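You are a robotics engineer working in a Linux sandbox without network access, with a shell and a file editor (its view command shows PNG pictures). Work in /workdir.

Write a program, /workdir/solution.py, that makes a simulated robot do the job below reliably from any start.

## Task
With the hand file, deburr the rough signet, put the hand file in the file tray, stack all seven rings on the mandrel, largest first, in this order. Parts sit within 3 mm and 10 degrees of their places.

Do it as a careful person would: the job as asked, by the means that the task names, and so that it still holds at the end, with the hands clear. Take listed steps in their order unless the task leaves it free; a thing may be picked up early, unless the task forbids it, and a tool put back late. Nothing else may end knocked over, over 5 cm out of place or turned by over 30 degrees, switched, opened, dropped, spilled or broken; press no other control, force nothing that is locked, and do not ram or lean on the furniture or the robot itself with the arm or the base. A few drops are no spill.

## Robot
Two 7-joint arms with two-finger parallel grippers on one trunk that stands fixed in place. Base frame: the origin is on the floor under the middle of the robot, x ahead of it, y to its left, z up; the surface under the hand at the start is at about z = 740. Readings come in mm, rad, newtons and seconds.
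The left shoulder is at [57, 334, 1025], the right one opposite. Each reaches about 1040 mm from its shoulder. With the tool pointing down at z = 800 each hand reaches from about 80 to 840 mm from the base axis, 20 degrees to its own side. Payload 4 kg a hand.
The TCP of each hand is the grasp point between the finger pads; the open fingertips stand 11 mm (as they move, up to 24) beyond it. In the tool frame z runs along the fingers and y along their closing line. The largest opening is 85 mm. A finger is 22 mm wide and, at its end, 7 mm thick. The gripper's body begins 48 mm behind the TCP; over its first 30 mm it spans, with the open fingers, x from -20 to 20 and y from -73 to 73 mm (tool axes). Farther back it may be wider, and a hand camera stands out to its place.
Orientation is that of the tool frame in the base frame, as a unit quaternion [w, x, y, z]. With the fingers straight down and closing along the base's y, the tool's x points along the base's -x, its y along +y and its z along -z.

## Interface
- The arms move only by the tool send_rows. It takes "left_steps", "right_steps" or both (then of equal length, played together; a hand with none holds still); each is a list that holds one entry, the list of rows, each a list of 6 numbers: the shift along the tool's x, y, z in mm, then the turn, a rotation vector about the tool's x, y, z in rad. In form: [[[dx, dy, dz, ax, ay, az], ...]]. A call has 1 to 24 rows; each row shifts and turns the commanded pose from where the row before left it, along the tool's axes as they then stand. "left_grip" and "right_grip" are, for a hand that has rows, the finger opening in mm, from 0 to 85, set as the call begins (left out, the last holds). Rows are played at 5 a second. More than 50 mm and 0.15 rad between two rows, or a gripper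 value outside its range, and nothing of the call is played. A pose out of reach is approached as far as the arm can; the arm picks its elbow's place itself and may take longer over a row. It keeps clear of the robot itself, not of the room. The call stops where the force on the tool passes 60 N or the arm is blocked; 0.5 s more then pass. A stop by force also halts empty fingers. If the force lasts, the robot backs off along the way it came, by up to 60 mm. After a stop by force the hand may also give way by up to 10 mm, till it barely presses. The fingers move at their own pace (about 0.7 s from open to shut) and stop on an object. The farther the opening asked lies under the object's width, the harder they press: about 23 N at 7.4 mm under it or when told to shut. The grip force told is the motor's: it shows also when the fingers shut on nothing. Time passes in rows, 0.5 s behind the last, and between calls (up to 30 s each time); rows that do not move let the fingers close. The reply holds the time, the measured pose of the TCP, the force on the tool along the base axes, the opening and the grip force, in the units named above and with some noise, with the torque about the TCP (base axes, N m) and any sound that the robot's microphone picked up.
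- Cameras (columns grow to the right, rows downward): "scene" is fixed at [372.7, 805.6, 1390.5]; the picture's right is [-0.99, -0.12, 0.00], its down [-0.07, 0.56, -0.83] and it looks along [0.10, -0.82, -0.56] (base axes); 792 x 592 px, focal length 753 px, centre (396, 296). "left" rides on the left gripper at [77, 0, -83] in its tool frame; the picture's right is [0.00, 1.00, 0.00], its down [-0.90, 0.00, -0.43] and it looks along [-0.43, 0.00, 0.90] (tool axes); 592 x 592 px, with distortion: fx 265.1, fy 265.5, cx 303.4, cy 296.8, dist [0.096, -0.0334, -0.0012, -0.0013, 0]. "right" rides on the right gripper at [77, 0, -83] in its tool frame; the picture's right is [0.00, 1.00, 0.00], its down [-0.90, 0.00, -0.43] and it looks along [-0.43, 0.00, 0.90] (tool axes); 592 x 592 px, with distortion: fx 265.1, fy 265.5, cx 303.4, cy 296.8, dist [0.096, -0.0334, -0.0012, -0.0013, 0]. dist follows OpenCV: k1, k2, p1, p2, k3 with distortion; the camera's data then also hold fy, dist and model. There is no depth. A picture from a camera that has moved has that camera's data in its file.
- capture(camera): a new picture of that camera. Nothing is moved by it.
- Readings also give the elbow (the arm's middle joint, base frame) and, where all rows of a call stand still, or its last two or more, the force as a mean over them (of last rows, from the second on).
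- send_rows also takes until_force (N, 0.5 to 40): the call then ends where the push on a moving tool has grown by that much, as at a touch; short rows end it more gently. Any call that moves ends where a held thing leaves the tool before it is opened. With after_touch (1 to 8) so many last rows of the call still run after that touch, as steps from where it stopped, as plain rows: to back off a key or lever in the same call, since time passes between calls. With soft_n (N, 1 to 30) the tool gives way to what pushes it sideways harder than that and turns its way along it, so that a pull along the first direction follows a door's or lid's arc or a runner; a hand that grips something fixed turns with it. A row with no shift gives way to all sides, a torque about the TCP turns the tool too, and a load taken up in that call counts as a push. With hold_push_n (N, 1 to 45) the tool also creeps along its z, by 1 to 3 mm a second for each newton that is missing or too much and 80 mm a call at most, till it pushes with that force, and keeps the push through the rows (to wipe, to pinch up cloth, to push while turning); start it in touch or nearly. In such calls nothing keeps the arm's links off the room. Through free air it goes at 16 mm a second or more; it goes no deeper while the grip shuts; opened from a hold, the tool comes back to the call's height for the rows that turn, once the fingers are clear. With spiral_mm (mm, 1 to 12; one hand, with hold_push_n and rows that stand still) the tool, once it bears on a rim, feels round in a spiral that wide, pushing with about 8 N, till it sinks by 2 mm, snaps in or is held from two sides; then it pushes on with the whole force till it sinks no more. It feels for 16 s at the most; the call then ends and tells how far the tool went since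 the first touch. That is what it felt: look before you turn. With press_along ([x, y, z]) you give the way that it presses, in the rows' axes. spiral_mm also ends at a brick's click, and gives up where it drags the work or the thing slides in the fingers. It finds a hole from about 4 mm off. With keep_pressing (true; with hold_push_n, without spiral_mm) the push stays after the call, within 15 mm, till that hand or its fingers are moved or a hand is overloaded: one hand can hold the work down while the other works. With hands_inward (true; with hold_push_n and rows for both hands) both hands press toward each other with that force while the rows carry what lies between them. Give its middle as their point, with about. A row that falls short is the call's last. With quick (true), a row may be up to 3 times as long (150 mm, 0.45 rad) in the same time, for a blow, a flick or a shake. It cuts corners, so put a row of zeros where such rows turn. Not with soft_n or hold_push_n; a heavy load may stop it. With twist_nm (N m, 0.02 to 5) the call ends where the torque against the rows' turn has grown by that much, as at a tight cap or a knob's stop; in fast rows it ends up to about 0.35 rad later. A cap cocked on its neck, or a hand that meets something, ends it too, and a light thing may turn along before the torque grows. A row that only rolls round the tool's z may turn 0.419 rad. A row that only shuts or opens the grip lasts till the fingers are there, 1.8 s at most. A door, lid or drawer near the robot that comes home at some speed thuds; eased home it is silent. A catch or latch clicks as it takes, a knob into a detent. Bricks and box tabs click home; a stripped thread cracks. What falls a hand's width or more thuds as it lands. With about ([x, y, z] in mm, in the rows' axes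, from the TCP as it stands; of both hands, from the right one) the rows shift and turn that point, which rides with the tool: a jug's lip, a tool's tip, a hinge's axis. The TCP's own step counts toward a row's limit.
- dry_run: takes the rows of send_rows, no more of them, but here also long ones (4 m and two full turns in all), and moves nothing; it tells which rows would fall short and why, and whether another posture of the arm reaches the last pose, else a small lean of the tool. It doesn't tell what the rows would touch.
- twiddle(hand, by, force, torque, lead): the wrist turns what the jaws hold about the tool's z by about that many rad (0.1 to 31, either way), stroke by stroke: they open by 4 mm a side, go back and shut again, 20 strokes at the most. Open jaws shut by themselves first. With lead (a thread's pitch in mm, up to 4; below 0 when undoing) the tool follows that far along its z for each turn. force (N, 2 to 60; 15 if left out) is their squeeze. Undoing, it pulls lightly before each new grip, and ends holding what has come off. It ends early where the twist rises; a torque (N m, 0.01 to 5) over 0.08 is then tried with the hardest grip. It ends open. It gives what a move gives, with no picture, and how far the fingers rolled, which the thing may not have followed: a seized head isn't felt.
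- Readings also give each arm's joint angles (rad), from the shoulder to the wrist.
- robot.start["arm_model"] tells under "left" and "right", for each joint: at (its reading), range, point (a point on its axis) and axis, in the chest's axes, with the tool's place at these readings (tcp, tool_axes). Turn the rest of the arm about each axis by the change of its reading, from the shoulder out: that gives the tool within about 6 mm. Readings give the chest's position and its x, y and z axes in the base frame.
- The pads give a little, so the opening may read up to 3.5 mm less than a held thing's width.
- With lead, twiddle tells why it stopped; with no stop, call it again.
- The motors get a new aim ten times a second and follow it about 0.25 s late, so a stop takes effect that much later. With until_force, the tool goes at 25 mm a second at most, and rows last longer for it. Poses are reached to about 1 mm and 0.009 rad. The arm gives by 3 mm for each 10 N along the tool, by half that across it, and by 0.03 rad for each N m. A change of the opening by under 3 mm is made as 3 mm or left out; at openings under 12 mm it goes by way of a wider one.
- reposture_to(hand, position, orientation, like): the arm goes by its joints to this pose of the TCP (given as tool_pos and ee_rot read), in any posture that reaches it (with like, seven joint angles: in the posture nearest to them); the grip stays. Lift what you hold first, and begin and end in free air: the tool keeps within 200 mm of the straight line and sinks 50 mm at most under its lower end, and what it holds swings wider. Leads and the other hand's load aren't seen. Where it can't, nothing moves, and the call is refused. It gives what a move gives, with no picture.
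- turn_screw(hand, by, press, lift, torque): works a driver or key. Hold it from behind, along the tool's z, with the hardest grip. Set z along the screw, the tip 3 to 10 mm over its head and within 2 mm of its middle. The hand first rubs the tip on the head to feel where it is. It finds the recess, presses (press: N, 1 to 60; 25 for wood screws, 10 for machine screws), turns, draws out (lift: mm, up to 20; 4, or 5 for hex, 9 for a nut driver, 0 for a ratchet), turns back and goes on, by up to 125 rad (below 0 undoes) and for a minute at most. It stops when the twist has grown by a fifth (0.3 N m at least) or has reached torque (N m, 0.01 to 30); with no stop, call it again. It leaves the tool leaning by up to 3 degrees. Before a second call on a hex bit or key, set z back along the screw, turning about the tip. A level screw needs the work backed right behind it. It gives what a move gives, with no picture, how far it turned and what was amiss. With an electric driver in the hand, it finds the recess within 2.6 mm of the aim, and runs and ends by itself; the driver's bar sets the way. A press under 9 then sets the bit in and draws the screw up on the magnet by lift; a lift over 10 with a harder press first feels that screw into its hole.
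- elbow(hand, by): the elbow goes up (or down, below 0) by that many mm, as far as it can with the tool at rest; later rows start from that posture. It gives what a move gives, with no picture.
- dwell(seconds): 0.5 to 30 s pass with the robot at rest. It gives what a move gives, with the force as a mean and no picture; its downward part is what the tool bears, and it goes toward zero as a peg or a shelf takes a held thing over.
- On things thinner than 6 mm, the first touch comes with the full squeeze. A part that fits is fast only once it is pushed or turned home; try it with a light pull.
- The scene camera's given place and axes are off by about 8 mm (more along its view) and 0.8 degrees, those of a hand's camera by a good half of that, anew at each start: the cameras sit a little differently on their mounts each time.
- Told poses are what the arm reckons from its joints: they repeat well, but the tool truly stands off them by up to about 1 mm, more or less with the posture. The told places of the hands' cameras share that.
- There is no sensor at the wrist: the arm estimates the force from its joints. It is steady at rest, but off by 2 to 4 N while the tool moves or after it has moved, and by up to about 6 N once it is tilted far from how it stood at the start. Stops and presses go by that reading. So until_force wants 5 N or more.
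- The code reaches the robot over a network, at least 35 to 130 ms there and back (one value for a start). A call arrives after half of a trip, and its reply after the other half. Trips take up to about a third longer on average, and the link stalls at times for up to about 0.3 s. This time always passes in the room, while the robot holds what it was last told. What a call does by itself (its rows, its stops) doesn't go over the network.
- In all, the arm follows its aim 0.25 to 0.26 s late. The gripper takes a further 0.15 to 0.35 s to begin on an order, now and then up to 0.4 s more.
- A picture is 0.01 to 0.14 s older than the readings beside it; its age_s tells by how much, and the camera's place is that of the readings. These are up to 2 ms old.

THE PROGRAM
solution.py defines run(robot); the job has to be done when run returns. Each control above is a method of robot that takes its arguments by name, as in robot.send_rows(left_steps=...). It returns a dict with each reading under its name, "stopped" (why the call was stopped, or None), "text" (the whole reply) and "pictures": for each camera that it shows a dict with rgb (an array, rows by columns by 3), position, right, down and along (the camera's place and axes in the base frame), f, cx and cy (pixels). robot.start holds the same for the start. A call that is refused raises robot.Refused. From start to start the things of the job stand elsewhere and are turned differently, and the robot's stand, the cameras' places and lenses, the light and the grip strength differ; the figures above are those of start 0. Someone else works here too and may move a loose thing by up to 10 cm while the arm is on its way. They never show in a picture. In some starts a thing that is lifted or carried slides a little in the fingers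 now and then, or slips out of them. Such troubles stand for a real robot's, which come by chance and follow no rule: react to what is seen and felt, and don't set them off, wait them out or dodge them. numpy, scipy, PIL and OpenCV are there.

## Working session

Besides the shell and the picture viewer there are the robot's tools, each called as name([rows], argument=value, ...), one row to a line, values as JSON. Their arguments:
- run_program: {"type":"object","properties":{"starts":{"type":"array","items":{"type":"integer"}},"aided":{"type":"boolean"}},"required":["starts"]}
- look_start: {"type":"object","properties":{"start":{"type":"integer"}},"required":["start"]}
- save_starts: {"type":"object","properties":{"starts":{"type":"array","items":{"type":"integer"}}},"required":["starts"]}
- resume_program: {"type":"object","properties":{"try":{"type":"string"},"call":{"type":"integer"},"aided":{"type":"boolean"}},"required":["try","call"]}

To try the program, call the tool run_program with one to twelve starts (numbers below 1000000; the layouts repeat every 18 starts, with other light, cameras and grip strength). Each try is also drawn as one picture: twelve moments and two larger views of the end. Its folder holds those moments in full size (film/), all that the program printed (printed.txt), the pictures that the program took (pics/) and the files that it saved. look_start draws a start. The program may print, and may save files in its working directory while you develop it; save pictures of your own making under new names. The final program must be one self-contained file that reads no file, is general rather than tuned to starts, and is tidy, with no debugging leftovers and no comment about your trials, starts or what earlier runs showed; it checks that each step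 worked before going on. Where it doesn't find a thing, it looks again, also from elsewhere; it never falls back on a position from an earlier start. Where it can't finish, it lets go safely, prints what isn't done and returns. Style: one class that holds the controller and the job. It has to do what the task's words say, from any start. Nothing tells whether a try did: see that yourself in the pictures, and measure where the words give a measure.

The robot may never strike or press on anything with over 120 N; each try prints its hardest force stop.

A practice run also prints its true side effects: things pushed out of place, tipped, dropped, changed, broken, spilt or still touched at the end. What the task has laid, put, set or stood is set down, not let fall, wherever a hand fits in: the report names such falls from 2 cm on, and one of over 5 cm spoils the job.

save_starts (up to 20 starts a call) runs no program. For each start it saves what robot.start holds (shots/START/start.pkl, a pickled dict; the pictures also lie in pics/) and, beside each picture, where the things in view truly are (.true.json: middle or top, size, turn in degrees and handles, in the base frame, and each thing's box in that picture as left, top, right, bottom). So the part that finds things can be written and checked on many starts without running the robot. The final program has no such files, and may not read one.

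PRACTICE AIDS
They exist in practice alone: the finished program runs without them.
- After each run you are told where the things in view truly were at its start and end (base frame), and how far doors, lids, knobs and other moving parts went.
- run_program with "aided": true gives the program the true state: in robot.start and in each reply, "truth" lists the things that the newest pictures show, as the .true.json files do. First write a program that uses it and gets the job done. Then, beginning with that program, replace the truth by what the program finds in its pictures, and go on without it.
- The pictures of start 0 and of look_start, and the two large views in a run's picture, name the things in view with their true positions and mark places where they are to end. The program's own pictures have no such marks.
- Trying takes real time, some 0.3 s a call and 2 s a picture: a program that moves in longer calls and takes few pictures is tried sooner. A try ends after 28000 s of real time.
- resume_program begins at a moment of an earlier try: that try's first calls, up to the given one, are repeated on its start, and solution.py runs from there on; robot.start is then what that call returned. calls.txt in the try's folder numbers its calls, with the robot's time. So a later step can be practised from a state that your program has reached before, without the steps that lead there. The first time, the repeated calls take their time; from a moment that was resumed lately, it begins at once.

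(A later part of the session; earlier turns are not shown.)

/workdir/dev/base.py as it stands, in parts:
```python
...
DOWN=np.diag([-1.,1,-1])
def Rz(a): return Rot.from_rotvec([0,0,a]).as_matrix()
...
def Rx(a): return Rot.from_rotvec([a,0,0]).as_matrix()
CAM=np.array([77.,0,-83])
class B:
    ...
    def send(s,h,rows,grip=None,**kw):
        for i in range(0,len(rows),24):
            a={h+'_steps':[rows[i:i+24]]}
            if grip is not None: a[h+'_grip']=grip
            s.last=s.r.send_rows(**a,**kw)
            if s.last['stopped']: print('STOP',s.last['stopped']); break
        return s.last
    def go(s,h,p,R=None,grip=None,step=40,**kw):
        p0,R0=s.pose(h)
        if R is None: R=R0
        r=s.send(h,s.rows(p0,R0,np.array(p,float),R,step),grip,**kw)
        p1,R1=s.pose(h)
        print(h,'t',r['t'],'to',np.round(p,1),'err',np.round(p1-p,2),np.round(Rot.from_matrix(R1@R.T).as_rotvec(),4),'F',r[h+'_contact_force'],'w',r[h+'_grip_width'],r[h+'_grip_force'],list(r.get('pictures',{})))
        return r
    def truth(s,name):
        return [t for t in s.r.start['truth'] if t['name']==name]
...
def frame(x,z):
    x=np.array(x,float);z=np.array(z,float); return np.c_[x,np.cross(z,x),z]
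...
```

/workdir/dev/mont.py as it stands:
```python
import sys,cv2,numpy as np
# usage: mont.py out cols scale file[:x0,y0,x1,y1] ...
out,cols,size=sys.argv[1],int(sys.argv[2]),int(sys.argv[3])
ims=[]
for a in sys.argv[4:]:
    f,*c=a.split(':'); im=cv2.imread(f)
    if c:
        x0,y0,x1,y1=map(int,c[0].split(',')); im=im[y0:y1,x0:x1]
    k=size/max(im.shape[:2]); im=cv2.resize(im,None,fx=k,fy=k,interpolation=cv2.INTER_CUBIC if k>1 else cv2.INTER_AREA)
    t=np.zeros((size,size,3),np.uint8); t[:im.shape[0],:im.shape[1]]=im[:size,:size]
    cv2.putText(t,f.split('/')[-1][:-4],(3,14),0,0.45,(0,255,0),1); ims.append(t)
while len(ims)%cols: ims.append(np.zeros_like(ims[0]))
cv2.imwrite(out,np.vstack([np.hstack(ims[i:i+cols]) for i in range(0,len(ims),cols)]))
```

View /tmp/a.png

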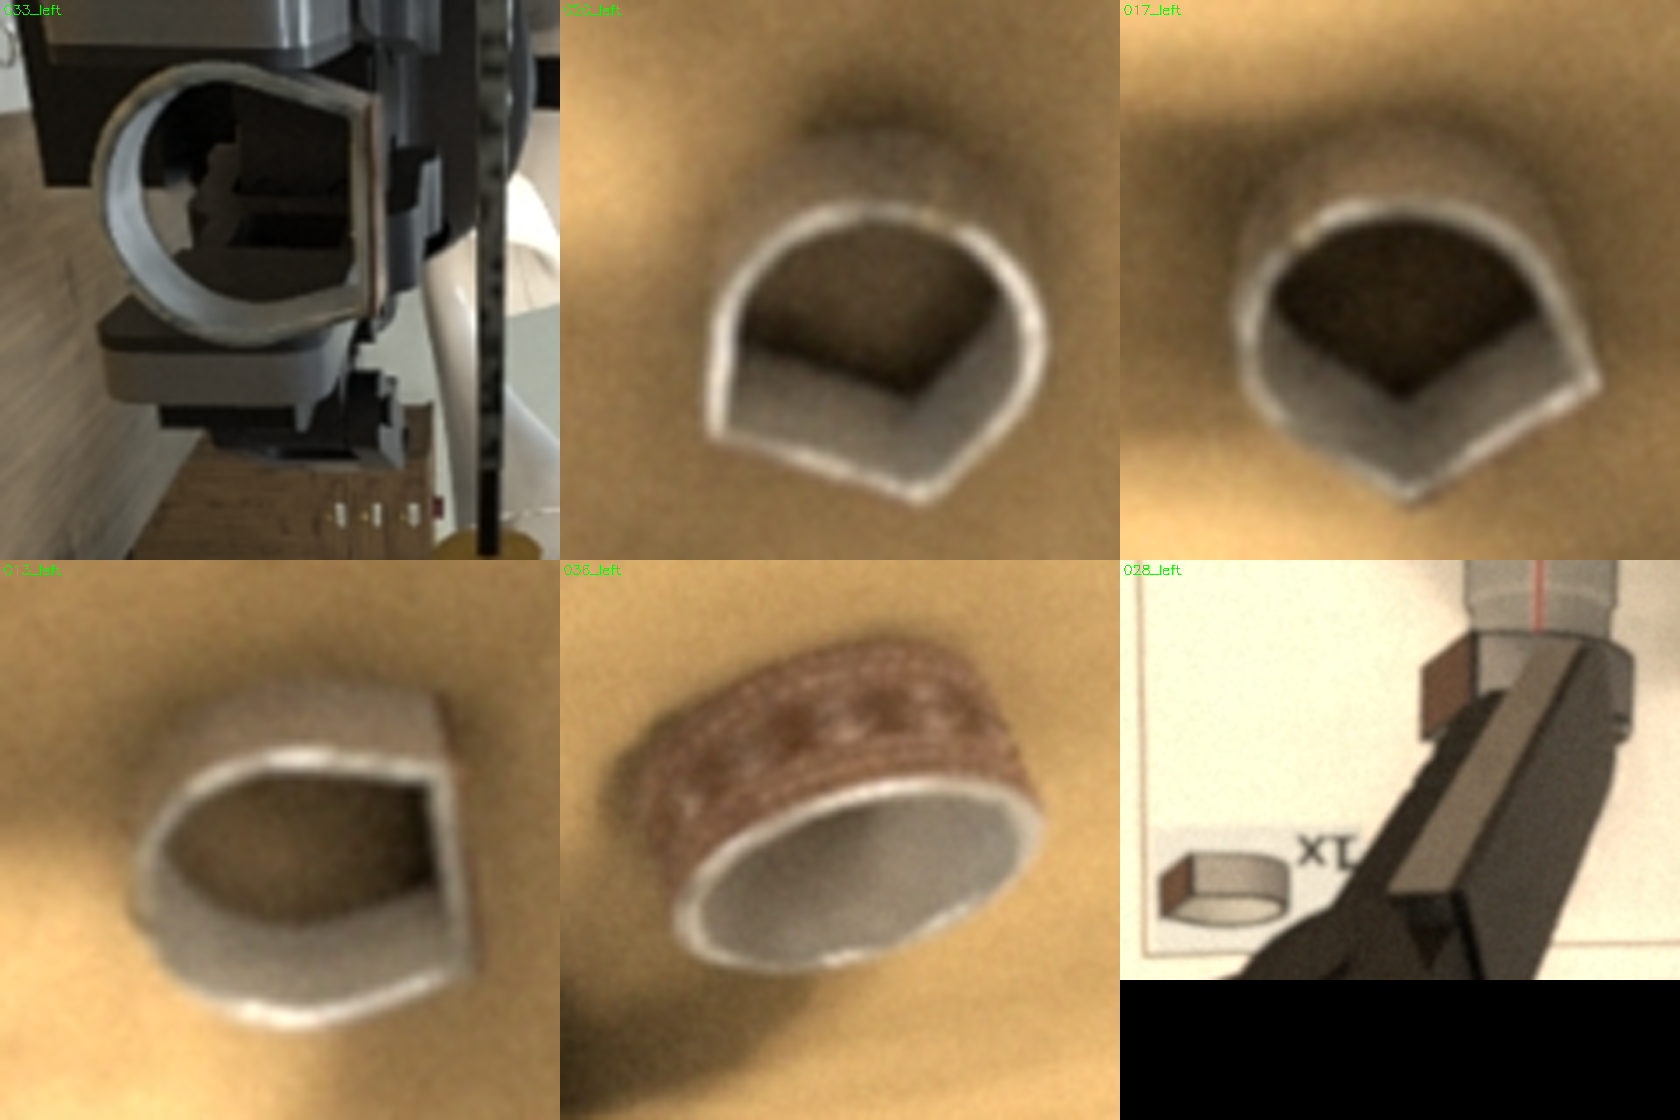

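```bash
cd /workdir; cat > dev/e11.py <<'EOF'
AL=np.array([-0.429,0,0.903])
def run(robot):
    b=B(robot)
    b.go('left',[450,350,1050],DOWN)
    t=b.truth('rough signet')[0]; sg=np.array(t['centre']); ya=np.radians(t['yaw'])
    n=np.array([np.cos(ya),np.sin(ya),0])
    R=Rz(ya)@DOWN
    p=sg+5.5*n; p[2]=765
    b.go('right',p+[0,0,170],R,grip=38); b.go('right',p+[0,0,20],R); b.go('right',p,R,step=10); robot.capture(camera='right')
    b.send('right',Z,grip=0); b.go('right',p+[0,0,200],R); robot.capture(camera='right')
    W=np.array([500,0,950.])
    RR=frame([0,0,1],[0,1,0])   # back of the ring up, top rim toward -y
    b.go('right',W-RR@[17,0,20],RR)
    # left camera above the back of the ring
    RL=frame([0,-1,0],[0,0,-1])
    for ang,off in [(0,[0,0,70]),(0,[0,-5,45]),(0,[0,-18,35]),(0,[0,10,35])]:
        RL=Rx(np.radians(-30))@frame([1,0,0],[0,0,-1])
        b.go('left',W+off-RL@CAM+[0,0,60],RL)
        r=b.go('left',W+off-RL@CAM,RL); b.send('left',Z)
        robot.capture(camera='left')
EOF
cat dev/base.py dev/e11.py > solution.py
```

```text
(no output)
```

run_program(starts=[12], aided=true)

```text
start 12: the program ran to its end; ended at 30 s after 26 calls; force stops 0; side effects: batch ring is still touched; picture: runs/013_start12/film.png
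truly, at the start (base frame, mm): hand file middle [634.0, -178.0, 748.0], turned -16.0 degrees; rough signet middle [531.0, 115.0, 745.0], turned -36.0 degrees; file tray top [384.0, -21.0, 744.0], turned -71.0 degrees; filigree ring middle [533.0, -74.0, 745.0], turned -14.0 degrees; filigree ring middle [625.0, 72.0, 745.0], turned 169.0 degrees; filigree ring middle [615.0, -101.0, 745.0], turned 37.0 degrees; plain band middle [481.0, -201.0, 745.0], turned -11.0 degrees; filigree ring middle [386.0, 140.0, 745.0], turned 150.0 degrees; filigree ring middle [587.0, 161.0, 745.0], turned 59.0 degrees; file tray middle [384.0, -21.0, 747.0], turned -71.0 degrees; casket lid middle [525.0, -425.0, 756.0], turned -2.0 degrees; brooch case middle [470.0, 265.0, 754.0], turned -84.0 degrees
truly, at the end (base frame, mm): hand file middle [634.0, -178.0, 748.0], turned -16.0 degrees; rough signet middle [500.0, 0.0, 939.0], turned -139.0 degrees; file tray top [384.0, -21.0, 744.0], turned -71.0 degrees; filigree ring middle [533.0, -74.0, 745.0], turned -14.0 degrees; filigree ring middle [625.0, 72.0, 745.0], turned 169.0 degrees; filigree ring middle [615.0, -101.0, 745.0], turned 37.0 degrees; plain band middle [481.0, -201.0, 745.0], turned -11.0 degrees; filigree ring middle [386.0, 140.0, 745.0], turned 150.0 degrees; filigree ring middle [587.0, 161.0, 745.0], turned 59.0 degrees; file tray middle [384.0, -21.0, 747.0], turned -71.0 degrees; brooch case middle [470.0, 265.0, 754.0], turned -84.0 degrees; tin middle [570.0, 265.0, 752.0], turned -90.0 degrees; leaflet middle [862.0, 6.0, 873.0], turned -91.0 degrees; teal box lid flap middle [510.0, 339.0, 741.0], turned to 0.0 degrees (shut 90.0, open 0.0); casket lid middle [525.0, -425.0, 756.0], turned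 -2.0 degrees
truly, parts that move: teal box lid flap turns from 90 (shut) to 0 (open) degrees: 0 at the start, 0 to 0 on the way, 0 at the end; teal box right lid wing turns from 90 (shut) to 0 (open) degrees: 0 at the start, 0 to 0 on the way, 0 at the end; teal box lid turns from 90 (shut) to 0 (open) degrees: 0 at the start, 0 to 0 on the way, 0 at the end; teal box left lid wing turns from 90 (shut) to 0 (open) degrees: 0 at the start, 0 to 0 on the way, 0 at the end
```

```bash
cd /workdir; P=runs/013_start12/pics; ls $P/*png | tr '\n' ' '; python3 dev/mont.py /tmp/a.png 3 592 $(for f in $(ls $P/*right.png | tail -2); do echo $f:255,285,355,385; done) $(ls $P/*left.png | tail -4)
```

```text
runs/013_start12/pics/000_left.png runs/013_start12/pics/000_right.png runs/013_start12/pics/000_scene.png runs/013_start12/pics/006_right.png runs/013_start12/pics/009_right.png runs/013_start12/pics/017_left.png runs/013_start12/pics/022_left.png runs/013_start12/pics/026_left.png runs/013_start12/pics/031_left.png 
```

View /tmp/a.png

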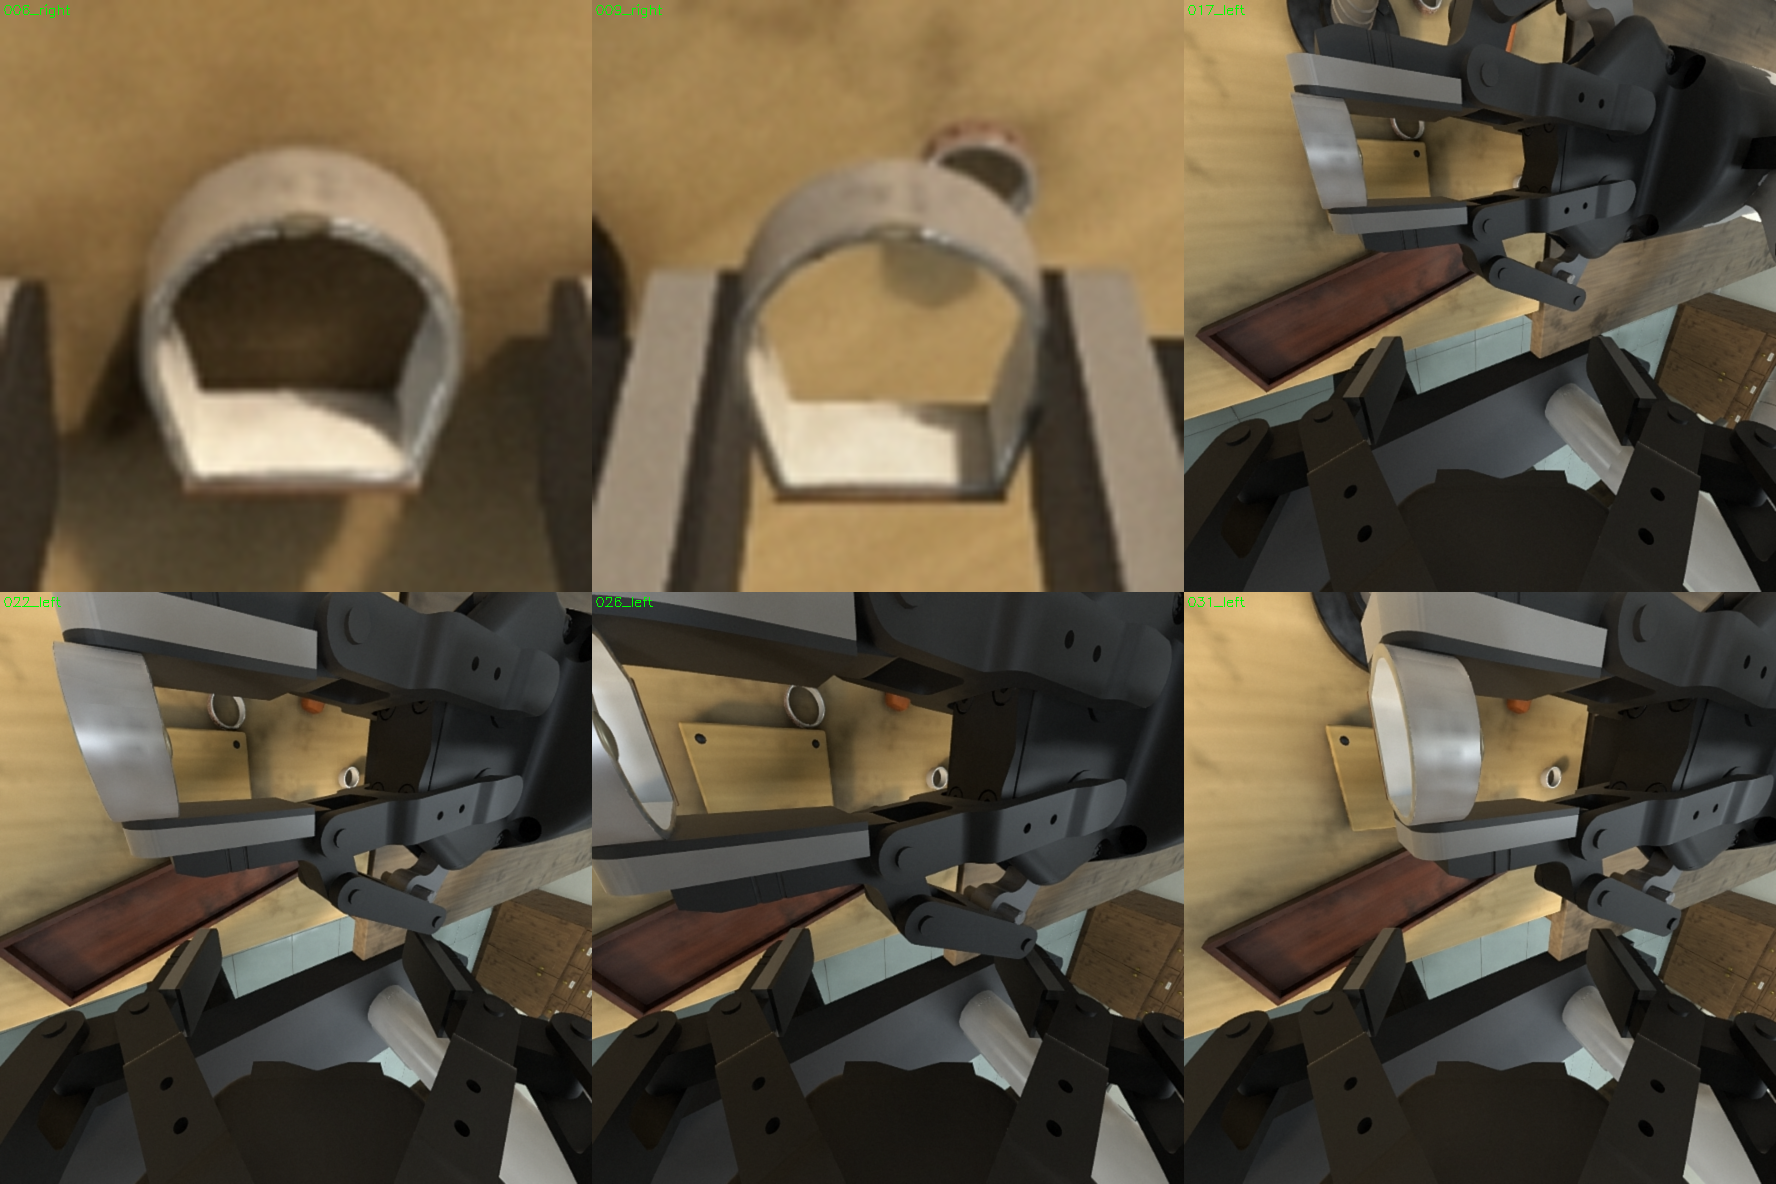

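```bash
cd /workdir; ls; ls dev runs; cat dev/base.py; cat dev/e10.py; cat dev/e11.py
```

```text
dev
pics
runs
shots
solution.py
start0
dev:
base.py
e1.py
e10.py
e11.py
e2.py
e3.py
e4.py
e5.py
e6.py
e7.py
e8.py
e9.py
mont.py

runs:
002_start0
003_start1
004_start1
005_start1
006_start1
007_start1
008_start1
009_start1
010_start1
011_start4
012_start12
013_start12
import numpy as np, cv2, json, pickle
from scipy.spatial.transform import Rotation as Rot
def qmat(q): return Rot.from_quat([q[1],q[2],q[3],q[0]]).as_matrix()
DOWN=np.diag([-1.,1,-1])
def Rz(a): return Rot.from_rotvec([0,0,a]).as_matrix()
def Ry(a): return Rot.from_rotvec([0,a,0]).as_matrix()
def Rx(a): return Rot.from_rotvec([a,0,0]).as_matrix()
CAM=np.array([77.,0,-83])
class B:
    def __init__(s,robot):
        s.r=robot; s.last=robot.start
    def pose(s,h):
        return np.array(s.last[h+'_tool_pos'],float),qmat(s.last[h+'_ee_rot'])
    def rows(s,p0,R0,p1,R1,step=40,turn=0.13):
        rv=Rot.from_matrix(R0.T@R1).as_rotvec()
        n=max(1,int(np.ceil(max(np.linalg.norm(p1-p0)/step,np.linalg.norm(rv)/turn))))
        out=[];R=R0
        for i in range(n):
            out.append([*(R.T@(p1-p0)/n),*(rv/n)]); R=R@Rot.from_rotvec(rv/n).as_matrix()
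        return [[float(v) for v in r] for r in out]
    def send(s,h,rows,grip=None,**kw):
        for i in range(0,len(rows),24):
            a={h+'_steps':[rows[i:i+24]]}
            if grip is not None: a[h+'_grip']=grip
            s.last=s.r.send_rows(**a,**kw)
            if s.last['stopped']: print('STOP',s.last['stopped']); break
        return s.last
    def go(s,h,p,R=None,grip=None,step=40,**kw):
        p0,R0=s.pose(h)
        if R is None: R=R0
        r=s.send(h,s.rows(p0,R0,np.array(p,float),R,step),grip,**kw)
        p1,R1=s.pose(h)
        print(h,'t',r['t'],'to',np.round(p,1),'err',np.round(p1-p,2),np.round(Rot.from_matrix(R1@R.T).as_rotvec(),4),'F',r[h+'_contact_force'],'w',r[h+'_grip_width'],r[h+'_grip_force'],list(r.get('pictures',{})))
        return r
    def truth(s,name):
        return [t for t in s.r.start['truth'] if t['name']==name]
Z=[[0]*6]
def frame(x,z):
    x=np.array(x,float);z=np.array(z,float); return np.c_[x,np.cross(z,x),z]
def split(R,h):
    z=R[:,2]; ax=np.cross([0,0,-1.],z); s=np.linalg.norm(ax)
    sw=ax/s*np.arctan2(s,-z[2]) if s>1e-9 else np.zeros(3)
    M=Rot.from_rotvec(-sw).as_matrix()@R@DOWN
    yaw=np.arctan2(M[1,0],M[0,0]); mid=np.radians(130 if h=='left' else -130)
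    return np.r_[sw[:2],(yaw-mid+np.pi)%(2*np.pi)-np.pi+mid]
def join(v): return Rot.from_rotvec([v[0],v[1],0]).as_matrix()@Rz(v[2])@DOWN
def _rows(s,h,p0,R0,p1,R1,step=40,turn=0.13):
    a,b=split(R0,h),split(R1,h)
    n=max(1,int(np.ceil(max(np.linalg.norm(p1-p0)/step,np.linalg.norm(b-a)/turn))))
    out=[];R=R0
    for i in range(1,n+1):
        Rn=join(a+(b-a)*i/n)
        out.append([float(v) for v in (*(R.T@(p1-p0)/n),*Rot.from_matrix(R.T@Rn).as_rotvec())]); R=Rn
    return out
def _go(s,h,p,R=None,grip=None,step=40,turn=0.13,**kw):
    p0,R0=s.pose(h)
    if R is None: R=R0
    r=s.send(h,_rows(s,h,p0,R0,np.array(p,float),R,step,turn),grip,**kw)
    p1,R1=s.pose(h)
    if np.linalg.norm(p1-p)>3 or Rot.from_matrix(R1@R.T).magnitude()>0.03:
        print(h,'t',r['t'],'to',np.round(p,1),'err',np.round(p1-p,2),np.round(Rot.from_matrix(R1@R.T).as_rotvec(),4),'F',r[h+'_contact_force'],'w',r[h+'_grip_width'],r[h+'_joint angles'])
    return r
B.go=_go
def run(robot):
    b=B(robot)
    t=b.truth('hand file')[0]; f=np.array(t['centre']); ya=np.radians(t['yaw'])
    d=np.array([np.cos(ya),np.sin(ya),0]); R=Rz(ya+np.pi)@DOWN
    p=f-75*d; p[2]=766.4
    b.go('right',p+[0,0,200],R,grip=38); b.go('right',p+[0,0,20],R); b.go('right',p,R,step=10)
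    b.send('right',Z,grip=0); b.go('right',p+[0,0,200],R)
    s=np.sqrt(.5); W=np.array([500,0,950.])
    RR=frame([1,0,0],[0,s,-s]); RL=frame([1,0,0],[0,-s,-s])
    b.go('right',W+[-75,0,0]-RR@[0,0,18],RR)
    b.go('left',[480,200,1000],RL,grip=45)
    b.go('left',W+[-27,0,0]-RL@[0,0,70],RL)
    b.go('left',W+[-27,0,0]-RL@[0,0,10],RL)
    b.send('left',Z,grip=0); b.send('right',Z,grip=45)
    b.go('right',W+[-75,0,0]-RR@[0,0,90],RR)
    RL=frame([1,0,0],[0,-1,0])
    b.go('left',[480,350,1000],RL)
    t=b.truth('rough signet')[0]; sg=np.array(t['centre']); ya=np.radians(t['yaw'])
    n=np.array([np.cos(ya),np.sin(ya),0])
    R=Rz(ya+np.pi)@DOWN
    p=sg-5.5*n; p[2]=764.8
    b.go('right',p+[0,0,170],R,grip=38); b.go('right',p+[0,0,20],R); b.go('right',p,R,step=10)
    b.send('right',Z,grip=0); b.go('right',p+[0,0,200],R)
    RR=frame([0,0,1],[0,1,0])
    b.go('right',W-RR@[17.5,0,20],RR)
    b.go('left',W+[-60,10,40],RL)
    r=robot.capture(camera='right')
    tf=[t for t in r['truth'] if t['name']=='hand file'][0]; print(tf)
    RL=Rz(np.radians(-tf['yaw']))@RL
    b.go('left',W+[-60,10,10],RL)
    r=robot.capture(camera='right'); robot.capture(camera='left')
    print([t for t in r['truth'] if t['name'] in ('hand file','rough signet')])
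    st={}
    def show(tag):
        r=b.last
        d=np.array(r['right_contact_force'])-st['F0']
        print(tag,'t',r['t'],r['left_tool_pos'],'R',np.round(d,1),r['left_grip_width'],r['right_grip_width'],r['stopped'] or '')
        return -d[2]
    def look():
        assert b.last['right_grip_width']>15
        b.send('left',[[0,25,0,0,0,0]]+Z*2)
        st['F0']=np.array(b.last['right_contact_force'])
        robot.capture(camera='right')
        b.send('left',[[0,-18,0,0,0,0],[0,-7,0,0,0,0]]+Z*2)
    look()
    b.send('left',[[0,-6,0,0,0,0]]+Z*3)
    def press(target):
        for i in range(8):
            d=np.array(b.last['right_contact_force'])-st['F0']; f=-d[2]
            if abs(f-target)<1: break
            b.send('left',[[0,-min(2,(target-f)*0.4),0,0,0,0]]+Z*3)
        show('press')
    press(6)
    for k in range(6):
        b.send('left',([[15,0,0,0,0,0]]+[[-15,0,0,0,0,0]]*2+[[15,0,0,0,0,0]])*6)
    show('stroke');look()
    b.send('left',[[-20,0,0,0,0,0]]+Z*2); press(5)
    for k in range(4):
        b.send('left',([[32,0,0,0,0,0]]+[[-32,0,0,0,0,0]]*2+[[32,0,0,0,0,0]])*6)
    show('stroke');look()
    b.send('left',[[25,0,0,0,0,0]]+Z*2); press(12)
    for k in range(3):
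        b.send('left',([[5,0,0,0,0,0]]*2+[[-5,0,0,0,0,0]]*4+[[5,0,0,0,0,0]]*2)*3)
    show('stroke');look()
AL=np.array([-0.429,0,0.903])
def run(robot):
    b=B(robot)
    b.go('left',[450,350,1050],DOWN)
    t=b.truth('rough signet')[0]; sg=np.array(t['centre']); ya=np.radians(t['yaw'])
    n=np.array([np.cos(ya),np.sin(ya),0])
    R=Rz(ya)@DOWN
    p=sg+5.5*n; p[2]=765
    b.go('right',p+[0,0,170],R,grip=38); b.go('right',p+[0,0,20],R); b.go('right',p,R,step=10); robot.capture(camera='right')
    b.send('right',Z,grip=0); b.go('right',p+[0,0,200],R); robot.capture(camera='right')
    W=np.array([500,0,950.])
    RR=frame([0,0,1],[0,1,0])   # back of the ring up, top rim toward -y
    b.go('right',W-RR@[17,0,20],RR)
    # left camera above the back of the ring
    RL=frame([0,-1,0],[0,0,-1])
    for ang,off in [(0,[0,0,70]),(0,[0,-5,45]),(0,[0,-18,35]),(0,[0,10,35])]:
        RL=Rx(np.radians(-30))@frame([1,0,0],[0,0,-1])
        b.go('left',W+off-RL@CAM+[0,0,60],RL)
        r=b.go('left',W+off-RL@CAM,RL); b.send('left',Z)
        robot.capture(camera='left')
```

View /workdir/start0/pics/000_scene.png

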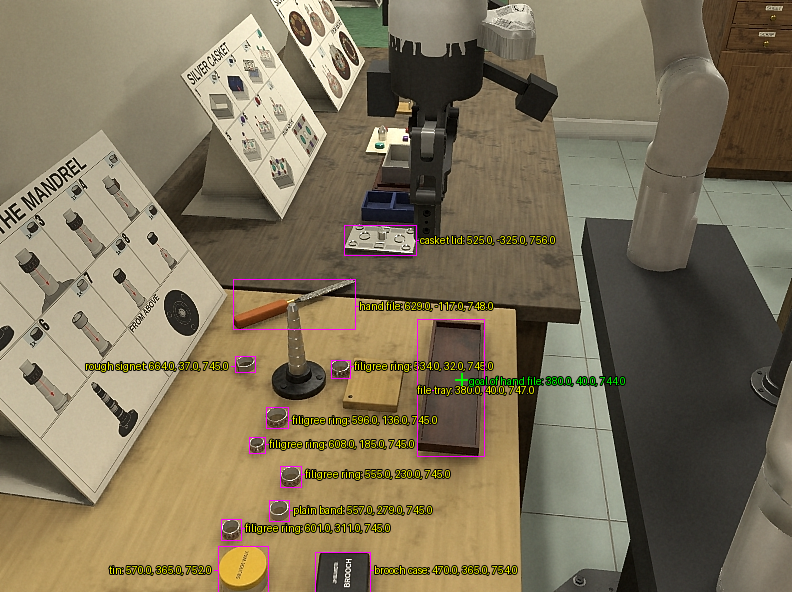

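```bash
cd /workdir; ls runs/013_start12/pics; cat runs/013_start12/printed.txt | tail -30; cat shots/12/pics/000_scene.true.json | head -80; cat dev/mont.py
```

```text
000_left.json
000_left.png
000_right.json
000_right.png
000_scene.json
000_scene.png
006_right.json
006_right.png
009_right.json
009_right.png
017_left.json
017_left.png
022_left.json
022_left.png
026_left.json
026_left.png
031_left.json
031_left.png
{"time_s": 0.0, "things": [{"name": "hand file", "centre": [634.0, -178.0, 748.0], "size": [203.0, 17.0, 17.0], "yaw": -16.0, "tilt": 0, "foot_top_z": [740.0, 757.0], "box": [336, 264, 433, 333]}, {"name": "rough signet", "centre": [531.0, 115.0, 745.0], "size": [24.0, 23.0, 11.0], "yaw": -36.0, "tilt": 0, "foot_top_z": [740.0, 751.0], "box": [313, 444, 334, 468]}, {"name": "file tray", "top": [384.0, -21.0, 744.0], "size": [242.0, 62.0], "yaw": -71.0}, {"name": "filigree ring", "centre": [533.0, -74.0, 745.0], "size": [27.0, 27.0, 11.0], "yaw": -14.0, "tilt": 0, "foot_top_z": [740.0, 751.0], "box": [394, 352, 414, 371]}, {"name": "filigree ring", "centre": [625.0, 72.0, 745.0], "size": [26.0, 25.0, 11.0], "yaw": 169.0, "tilt": 0, "foot_top_z": [740.0, 751.0], "box": [273, 394, 294, 414]}, {"name": "filigree ring", "centre": [615.0, -101.0, 745.0], "size": [23.0, 22.0, 11.0], "yaw": 37.0, "tilt": 0, "foot_top_z": [740.0, 751.0], "box": [363, 322, 373, 338]}, {"name": "plain band", "centre": [481.0, -201.0, 745.0], "size": [21.0, 20.0, 10.0], "yaw": -11.0, "tilt": 0, "foot_top_z": [740.0, 750.0], "box": [474, 316, 488, 330]}, {"name": "filigree ring", "centre": [386.0, 140.0, 745.0], "size": [20.0, 19.0, 11.0], "yaw": 150.0, "tilt": 0, "foot_top_z": [740.0, 751.0], "box": [410, 516, 428, 537]}, {"name": "filigree ring", "centre": [587.0, 161.0, 745.0], "size":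 [18.0, 18.0, 10.0], "yaw": 59.0, "tilt": 0, "foot_top_z": [740.0, 750.0], "box": [254, 455, 271, 472]}, {"name": "file tray", "centre": [384.0, -21.0, 747.0], "size": [254.0, 74.0, 14.0], "yaw": -71.0, "tilt": 0, "foot_top_z": [740.0, 754.0], "box": [437, 352, 527, 525]}, {"name": "casket lid", "centre": [525.0, -425.0, 756.0], "size": [118.0, 82.0, 32.0], "yaw": -2.0, "tilt": 0, "foot_top_z": [740.0, 772.0], "box": [475, 215, 562, 261]}, {"name": "brooch case", "centre": [470.0, 265.0, 754.0], "size": [50.0, 50.0, 28.0], "yaw": -84.0, "tilt": 0, "foot_top_z": [740.0, 768.0], "box": [251, 540, 320, 592]}]}import sys,cv2,numpy as np
# usage: mont.py out cols scale file[:x0,y0,x1,y1] ...
out,cols,size=sys.argv[1],int(sys.argv[2]),int(sys.argv[3])
ims=[]
for a in sys.argv[4:]:
    f,*c=a.split(':'); im=cv2.imread(f)
    if c:
        x0,y0,x1,y1=map(int,c[0].split(',')); im=im[y0:y1,x0:x1]
    k=size/max(im.shape[:2]); im=cv2.resize(im,None,fx=k,fy=k,interpolation=cv2.INTER_CUBIC if k>1 else cv2.INTER_AREA)
    t=np.zeros((size,size,3),np.uint8); t[:im.shape[0],:im.shape[1]]=im[:size,:size]
    cv2.putText(t,f.split('/')[-1][:-4],(3,14),0,0.45,(0,255,0),1); ims.append(t)
while len(ims)%cols: ims.append(np.zeros_like(ims[0]))
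cv2.imwrite(out,np.vstack([np.hstack(ims[i:i+cols]) for i in range(0,len(ims),cols)]))
```

```bash
cd /workdir; P=runs/013_start12/pics; python dev/mont.py /tmp/m.png 3 480 $P/006_right.png:200,250,400,450 $P/009_right.png:200,250,400,450 $P/017_left.png:180,120,420,360 $P/022_left.png:150,80,450,380 $P/026_left.png:100,50,500,450 $P/031_left.png:100,50,500,450
```

```text
(no output)
```

View /tmp/m.png

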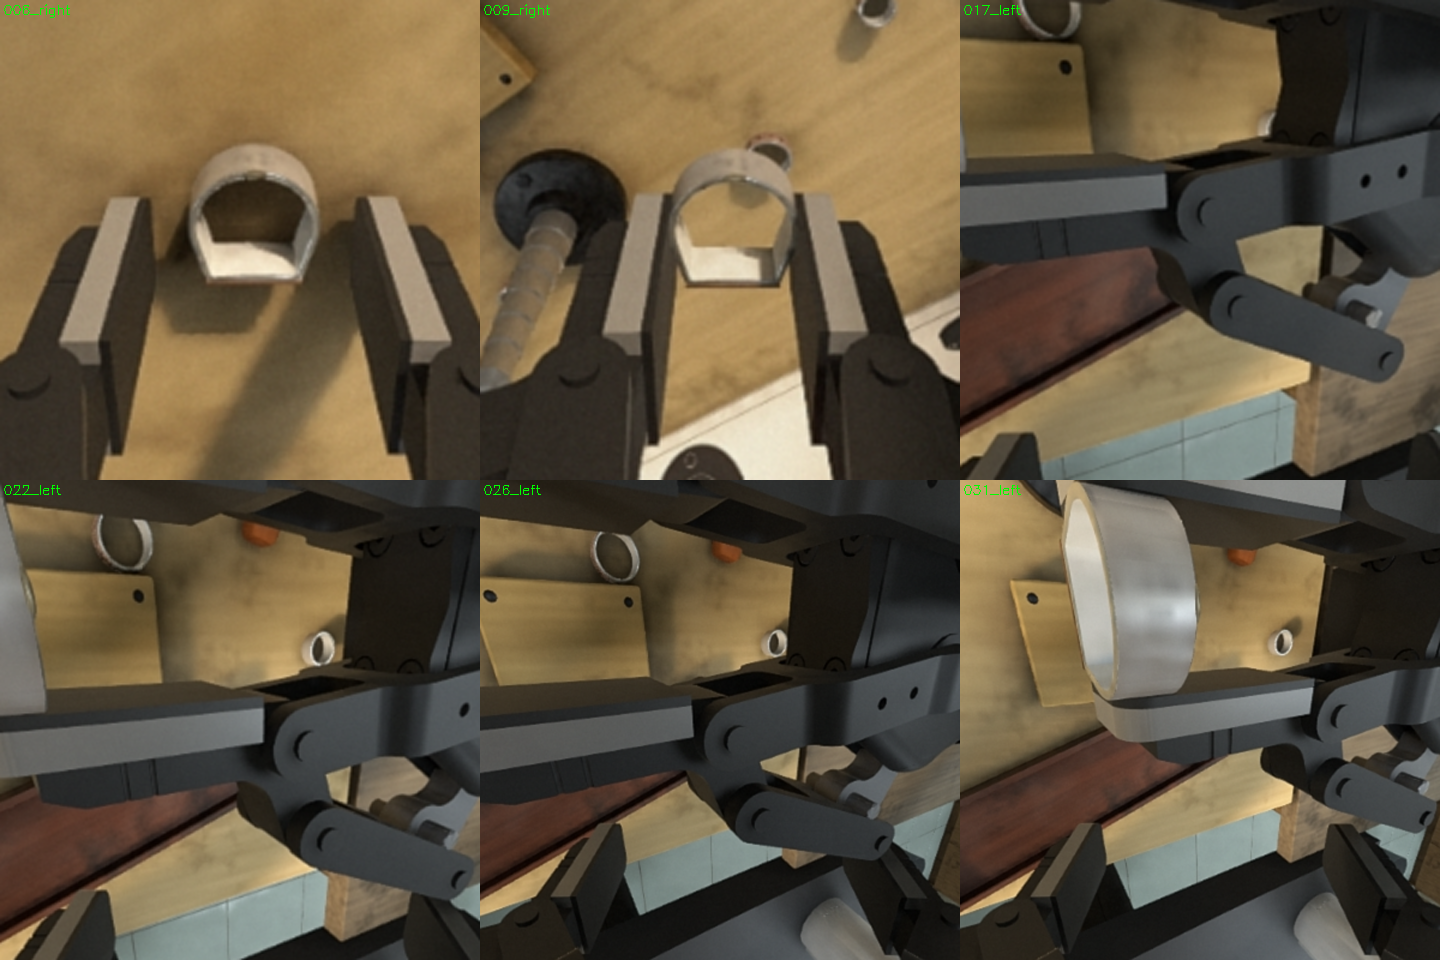

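```bash
cd /workdir; P=runs/013_start12/pics; python dev/mont.py /tmp/m.png 3 500 $P/006_right.png:270,300,340,370 $P/009_right.png:270,300,340,370 $P/022_left.png $P/026_left.png $P/031_left.png:160,50,360,250 $P/022_left.png:50,50,250,250
```

```text
(no output)
```

View /tmp/m.png

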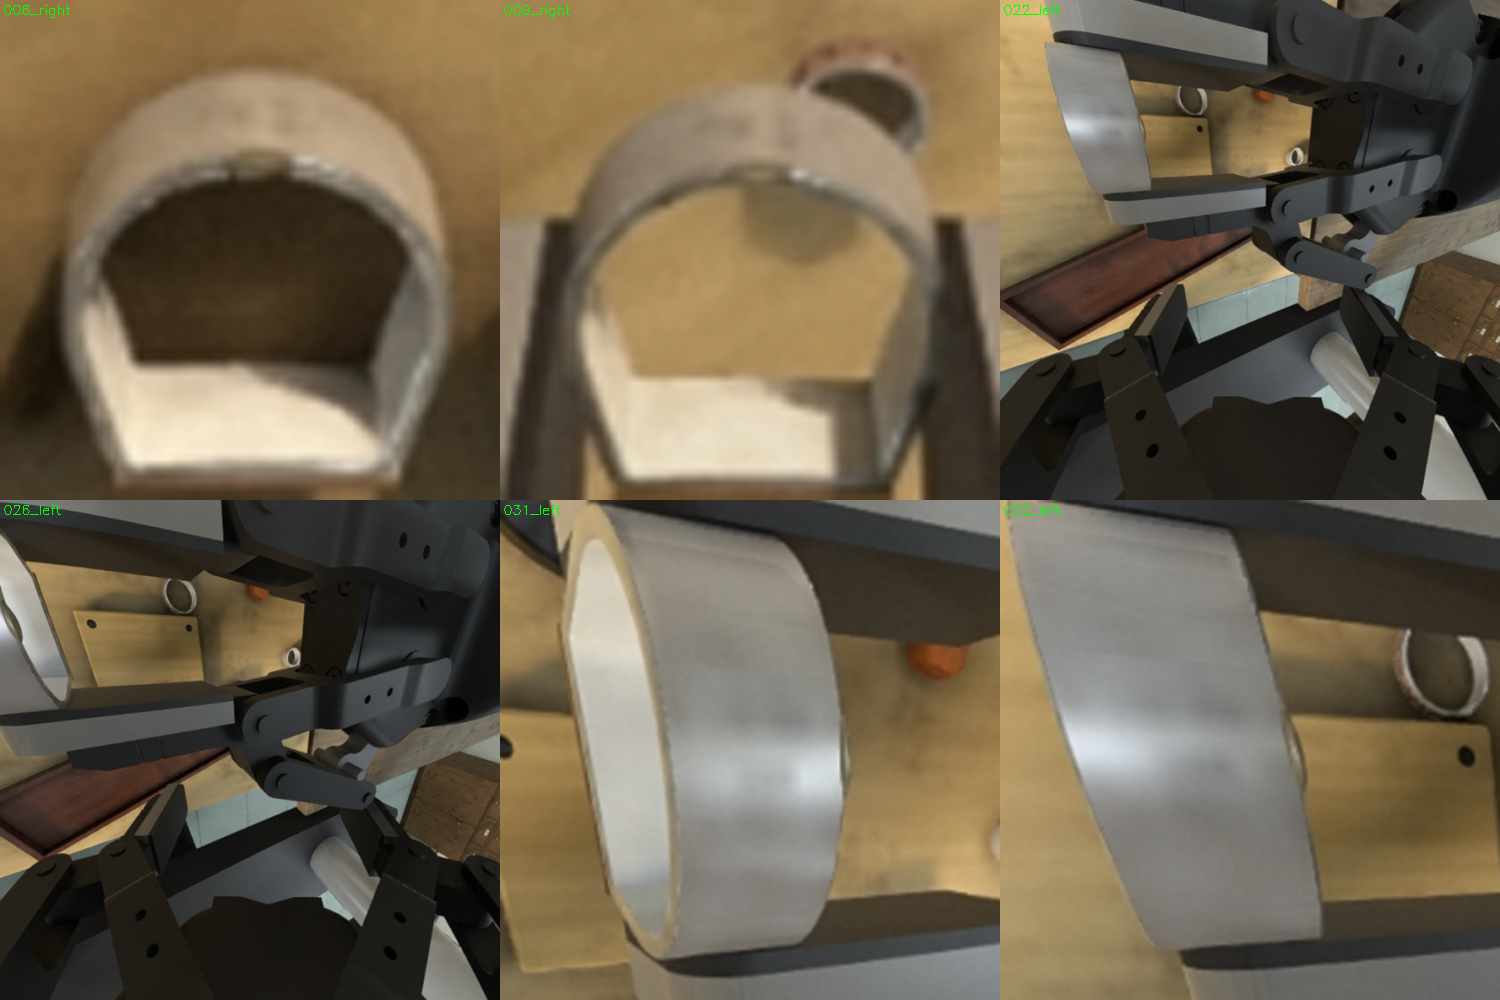

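```bash
cd /workdir; cat shots/12/pics/000_left.json; echo; cat > dev/cam.py <<'E'
import numpy as np, cv2, json
def load(path):
    j=json.load(open(path[:-4]+'.json')); j['rgb']=cv2.imread(path)[:,:,::-1].copy(); return j
def project(c,P):
    P=np.asarray(P,float); R=np.array([c['right'],c['down'],c['along']],float)
    u,_,vt=np.linalg.svd(R); R=u@vt
    q=(P-np.array(c['position']))@R.T
    x=q[...,0]/q[...,2]; y=q[...,1]/q[...,2]
    k1,k2,p1,p2,k3=c.get('dist',[0]*5); r2=x*x+y*y
    g=1+k1*r2+k2*r2*r2+k3*r2**3
    xd=x*g+2*p1*x*y+p2*(r2+2*x*x); yd=y*g+p1*(r2+2*y*y)+2*p2*x*y
    bad=(q[...,2]<=0)|(r2>3.0)
    return np.stack([np.where(bad,-1e3,c['f']*xd+c['cx']),np.where(bad,-1e3,c.get('fy',c['f'])*yd+c['cy'])],-1)
def rect(c,x0,x1,y0,y1,z,k):
    # rows: x from x1 down to x0; cols: y from y1 to y0
    X,Y=np.meshgrid(x1-np.arange(int((x1-x0)*k))/k,y1-np.arange(int((y1-y0)*k))/k,indexing='ij')
    uv=project(c,np.stack([X,Y,np.full_like(X,z)],-1)).astype(np.float32)
    return cv2.remap(c['rgb'],uv[...,0],uv[...,1],cv2.INTER_CUBIC)
E
cat > /tmp/r.py <<'E'
import sys; sys.path.insert(0,'dev')
from cam import *
ims=[]
for h in ('scene','left','right'):
    c=load(f'shots/12/pics/000_{h}.png'); im=rect(c,400,700,-150,150,750,1.7).copy()
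    for v in range(400,701,50): cv2.line(im,(0,int((700-v)*1.7)),(510,int((700-v)*1.7)),(0,255,0),1)
    for v in range(-150,151,50): cv2.line(im,(int((150-v)*1.7),0),(int((150-v)*1.7),510),(0,255,0),1)
    ims.append(im)
cv2.imwrite('/tmp/m.png',np.hstack(ims)[:,:,::-1])
E
python /tmp/r.py
```

```text
{"position": [276.3, 129.3, 1233.1], "right": [-0.0022, 1.0, 0.0006], "down": [0.9023, 0.0017, 0.4312], "along": [0.4312, 0.0015, -0.9023], "f": 265.1, "cx": 303.4, "cy": 296.8, "fy": 265.5, "dist": [0.096, -0.0334, -0.0012, -0.0013, 0], "model": "radial", "age_s": 0.044}
```

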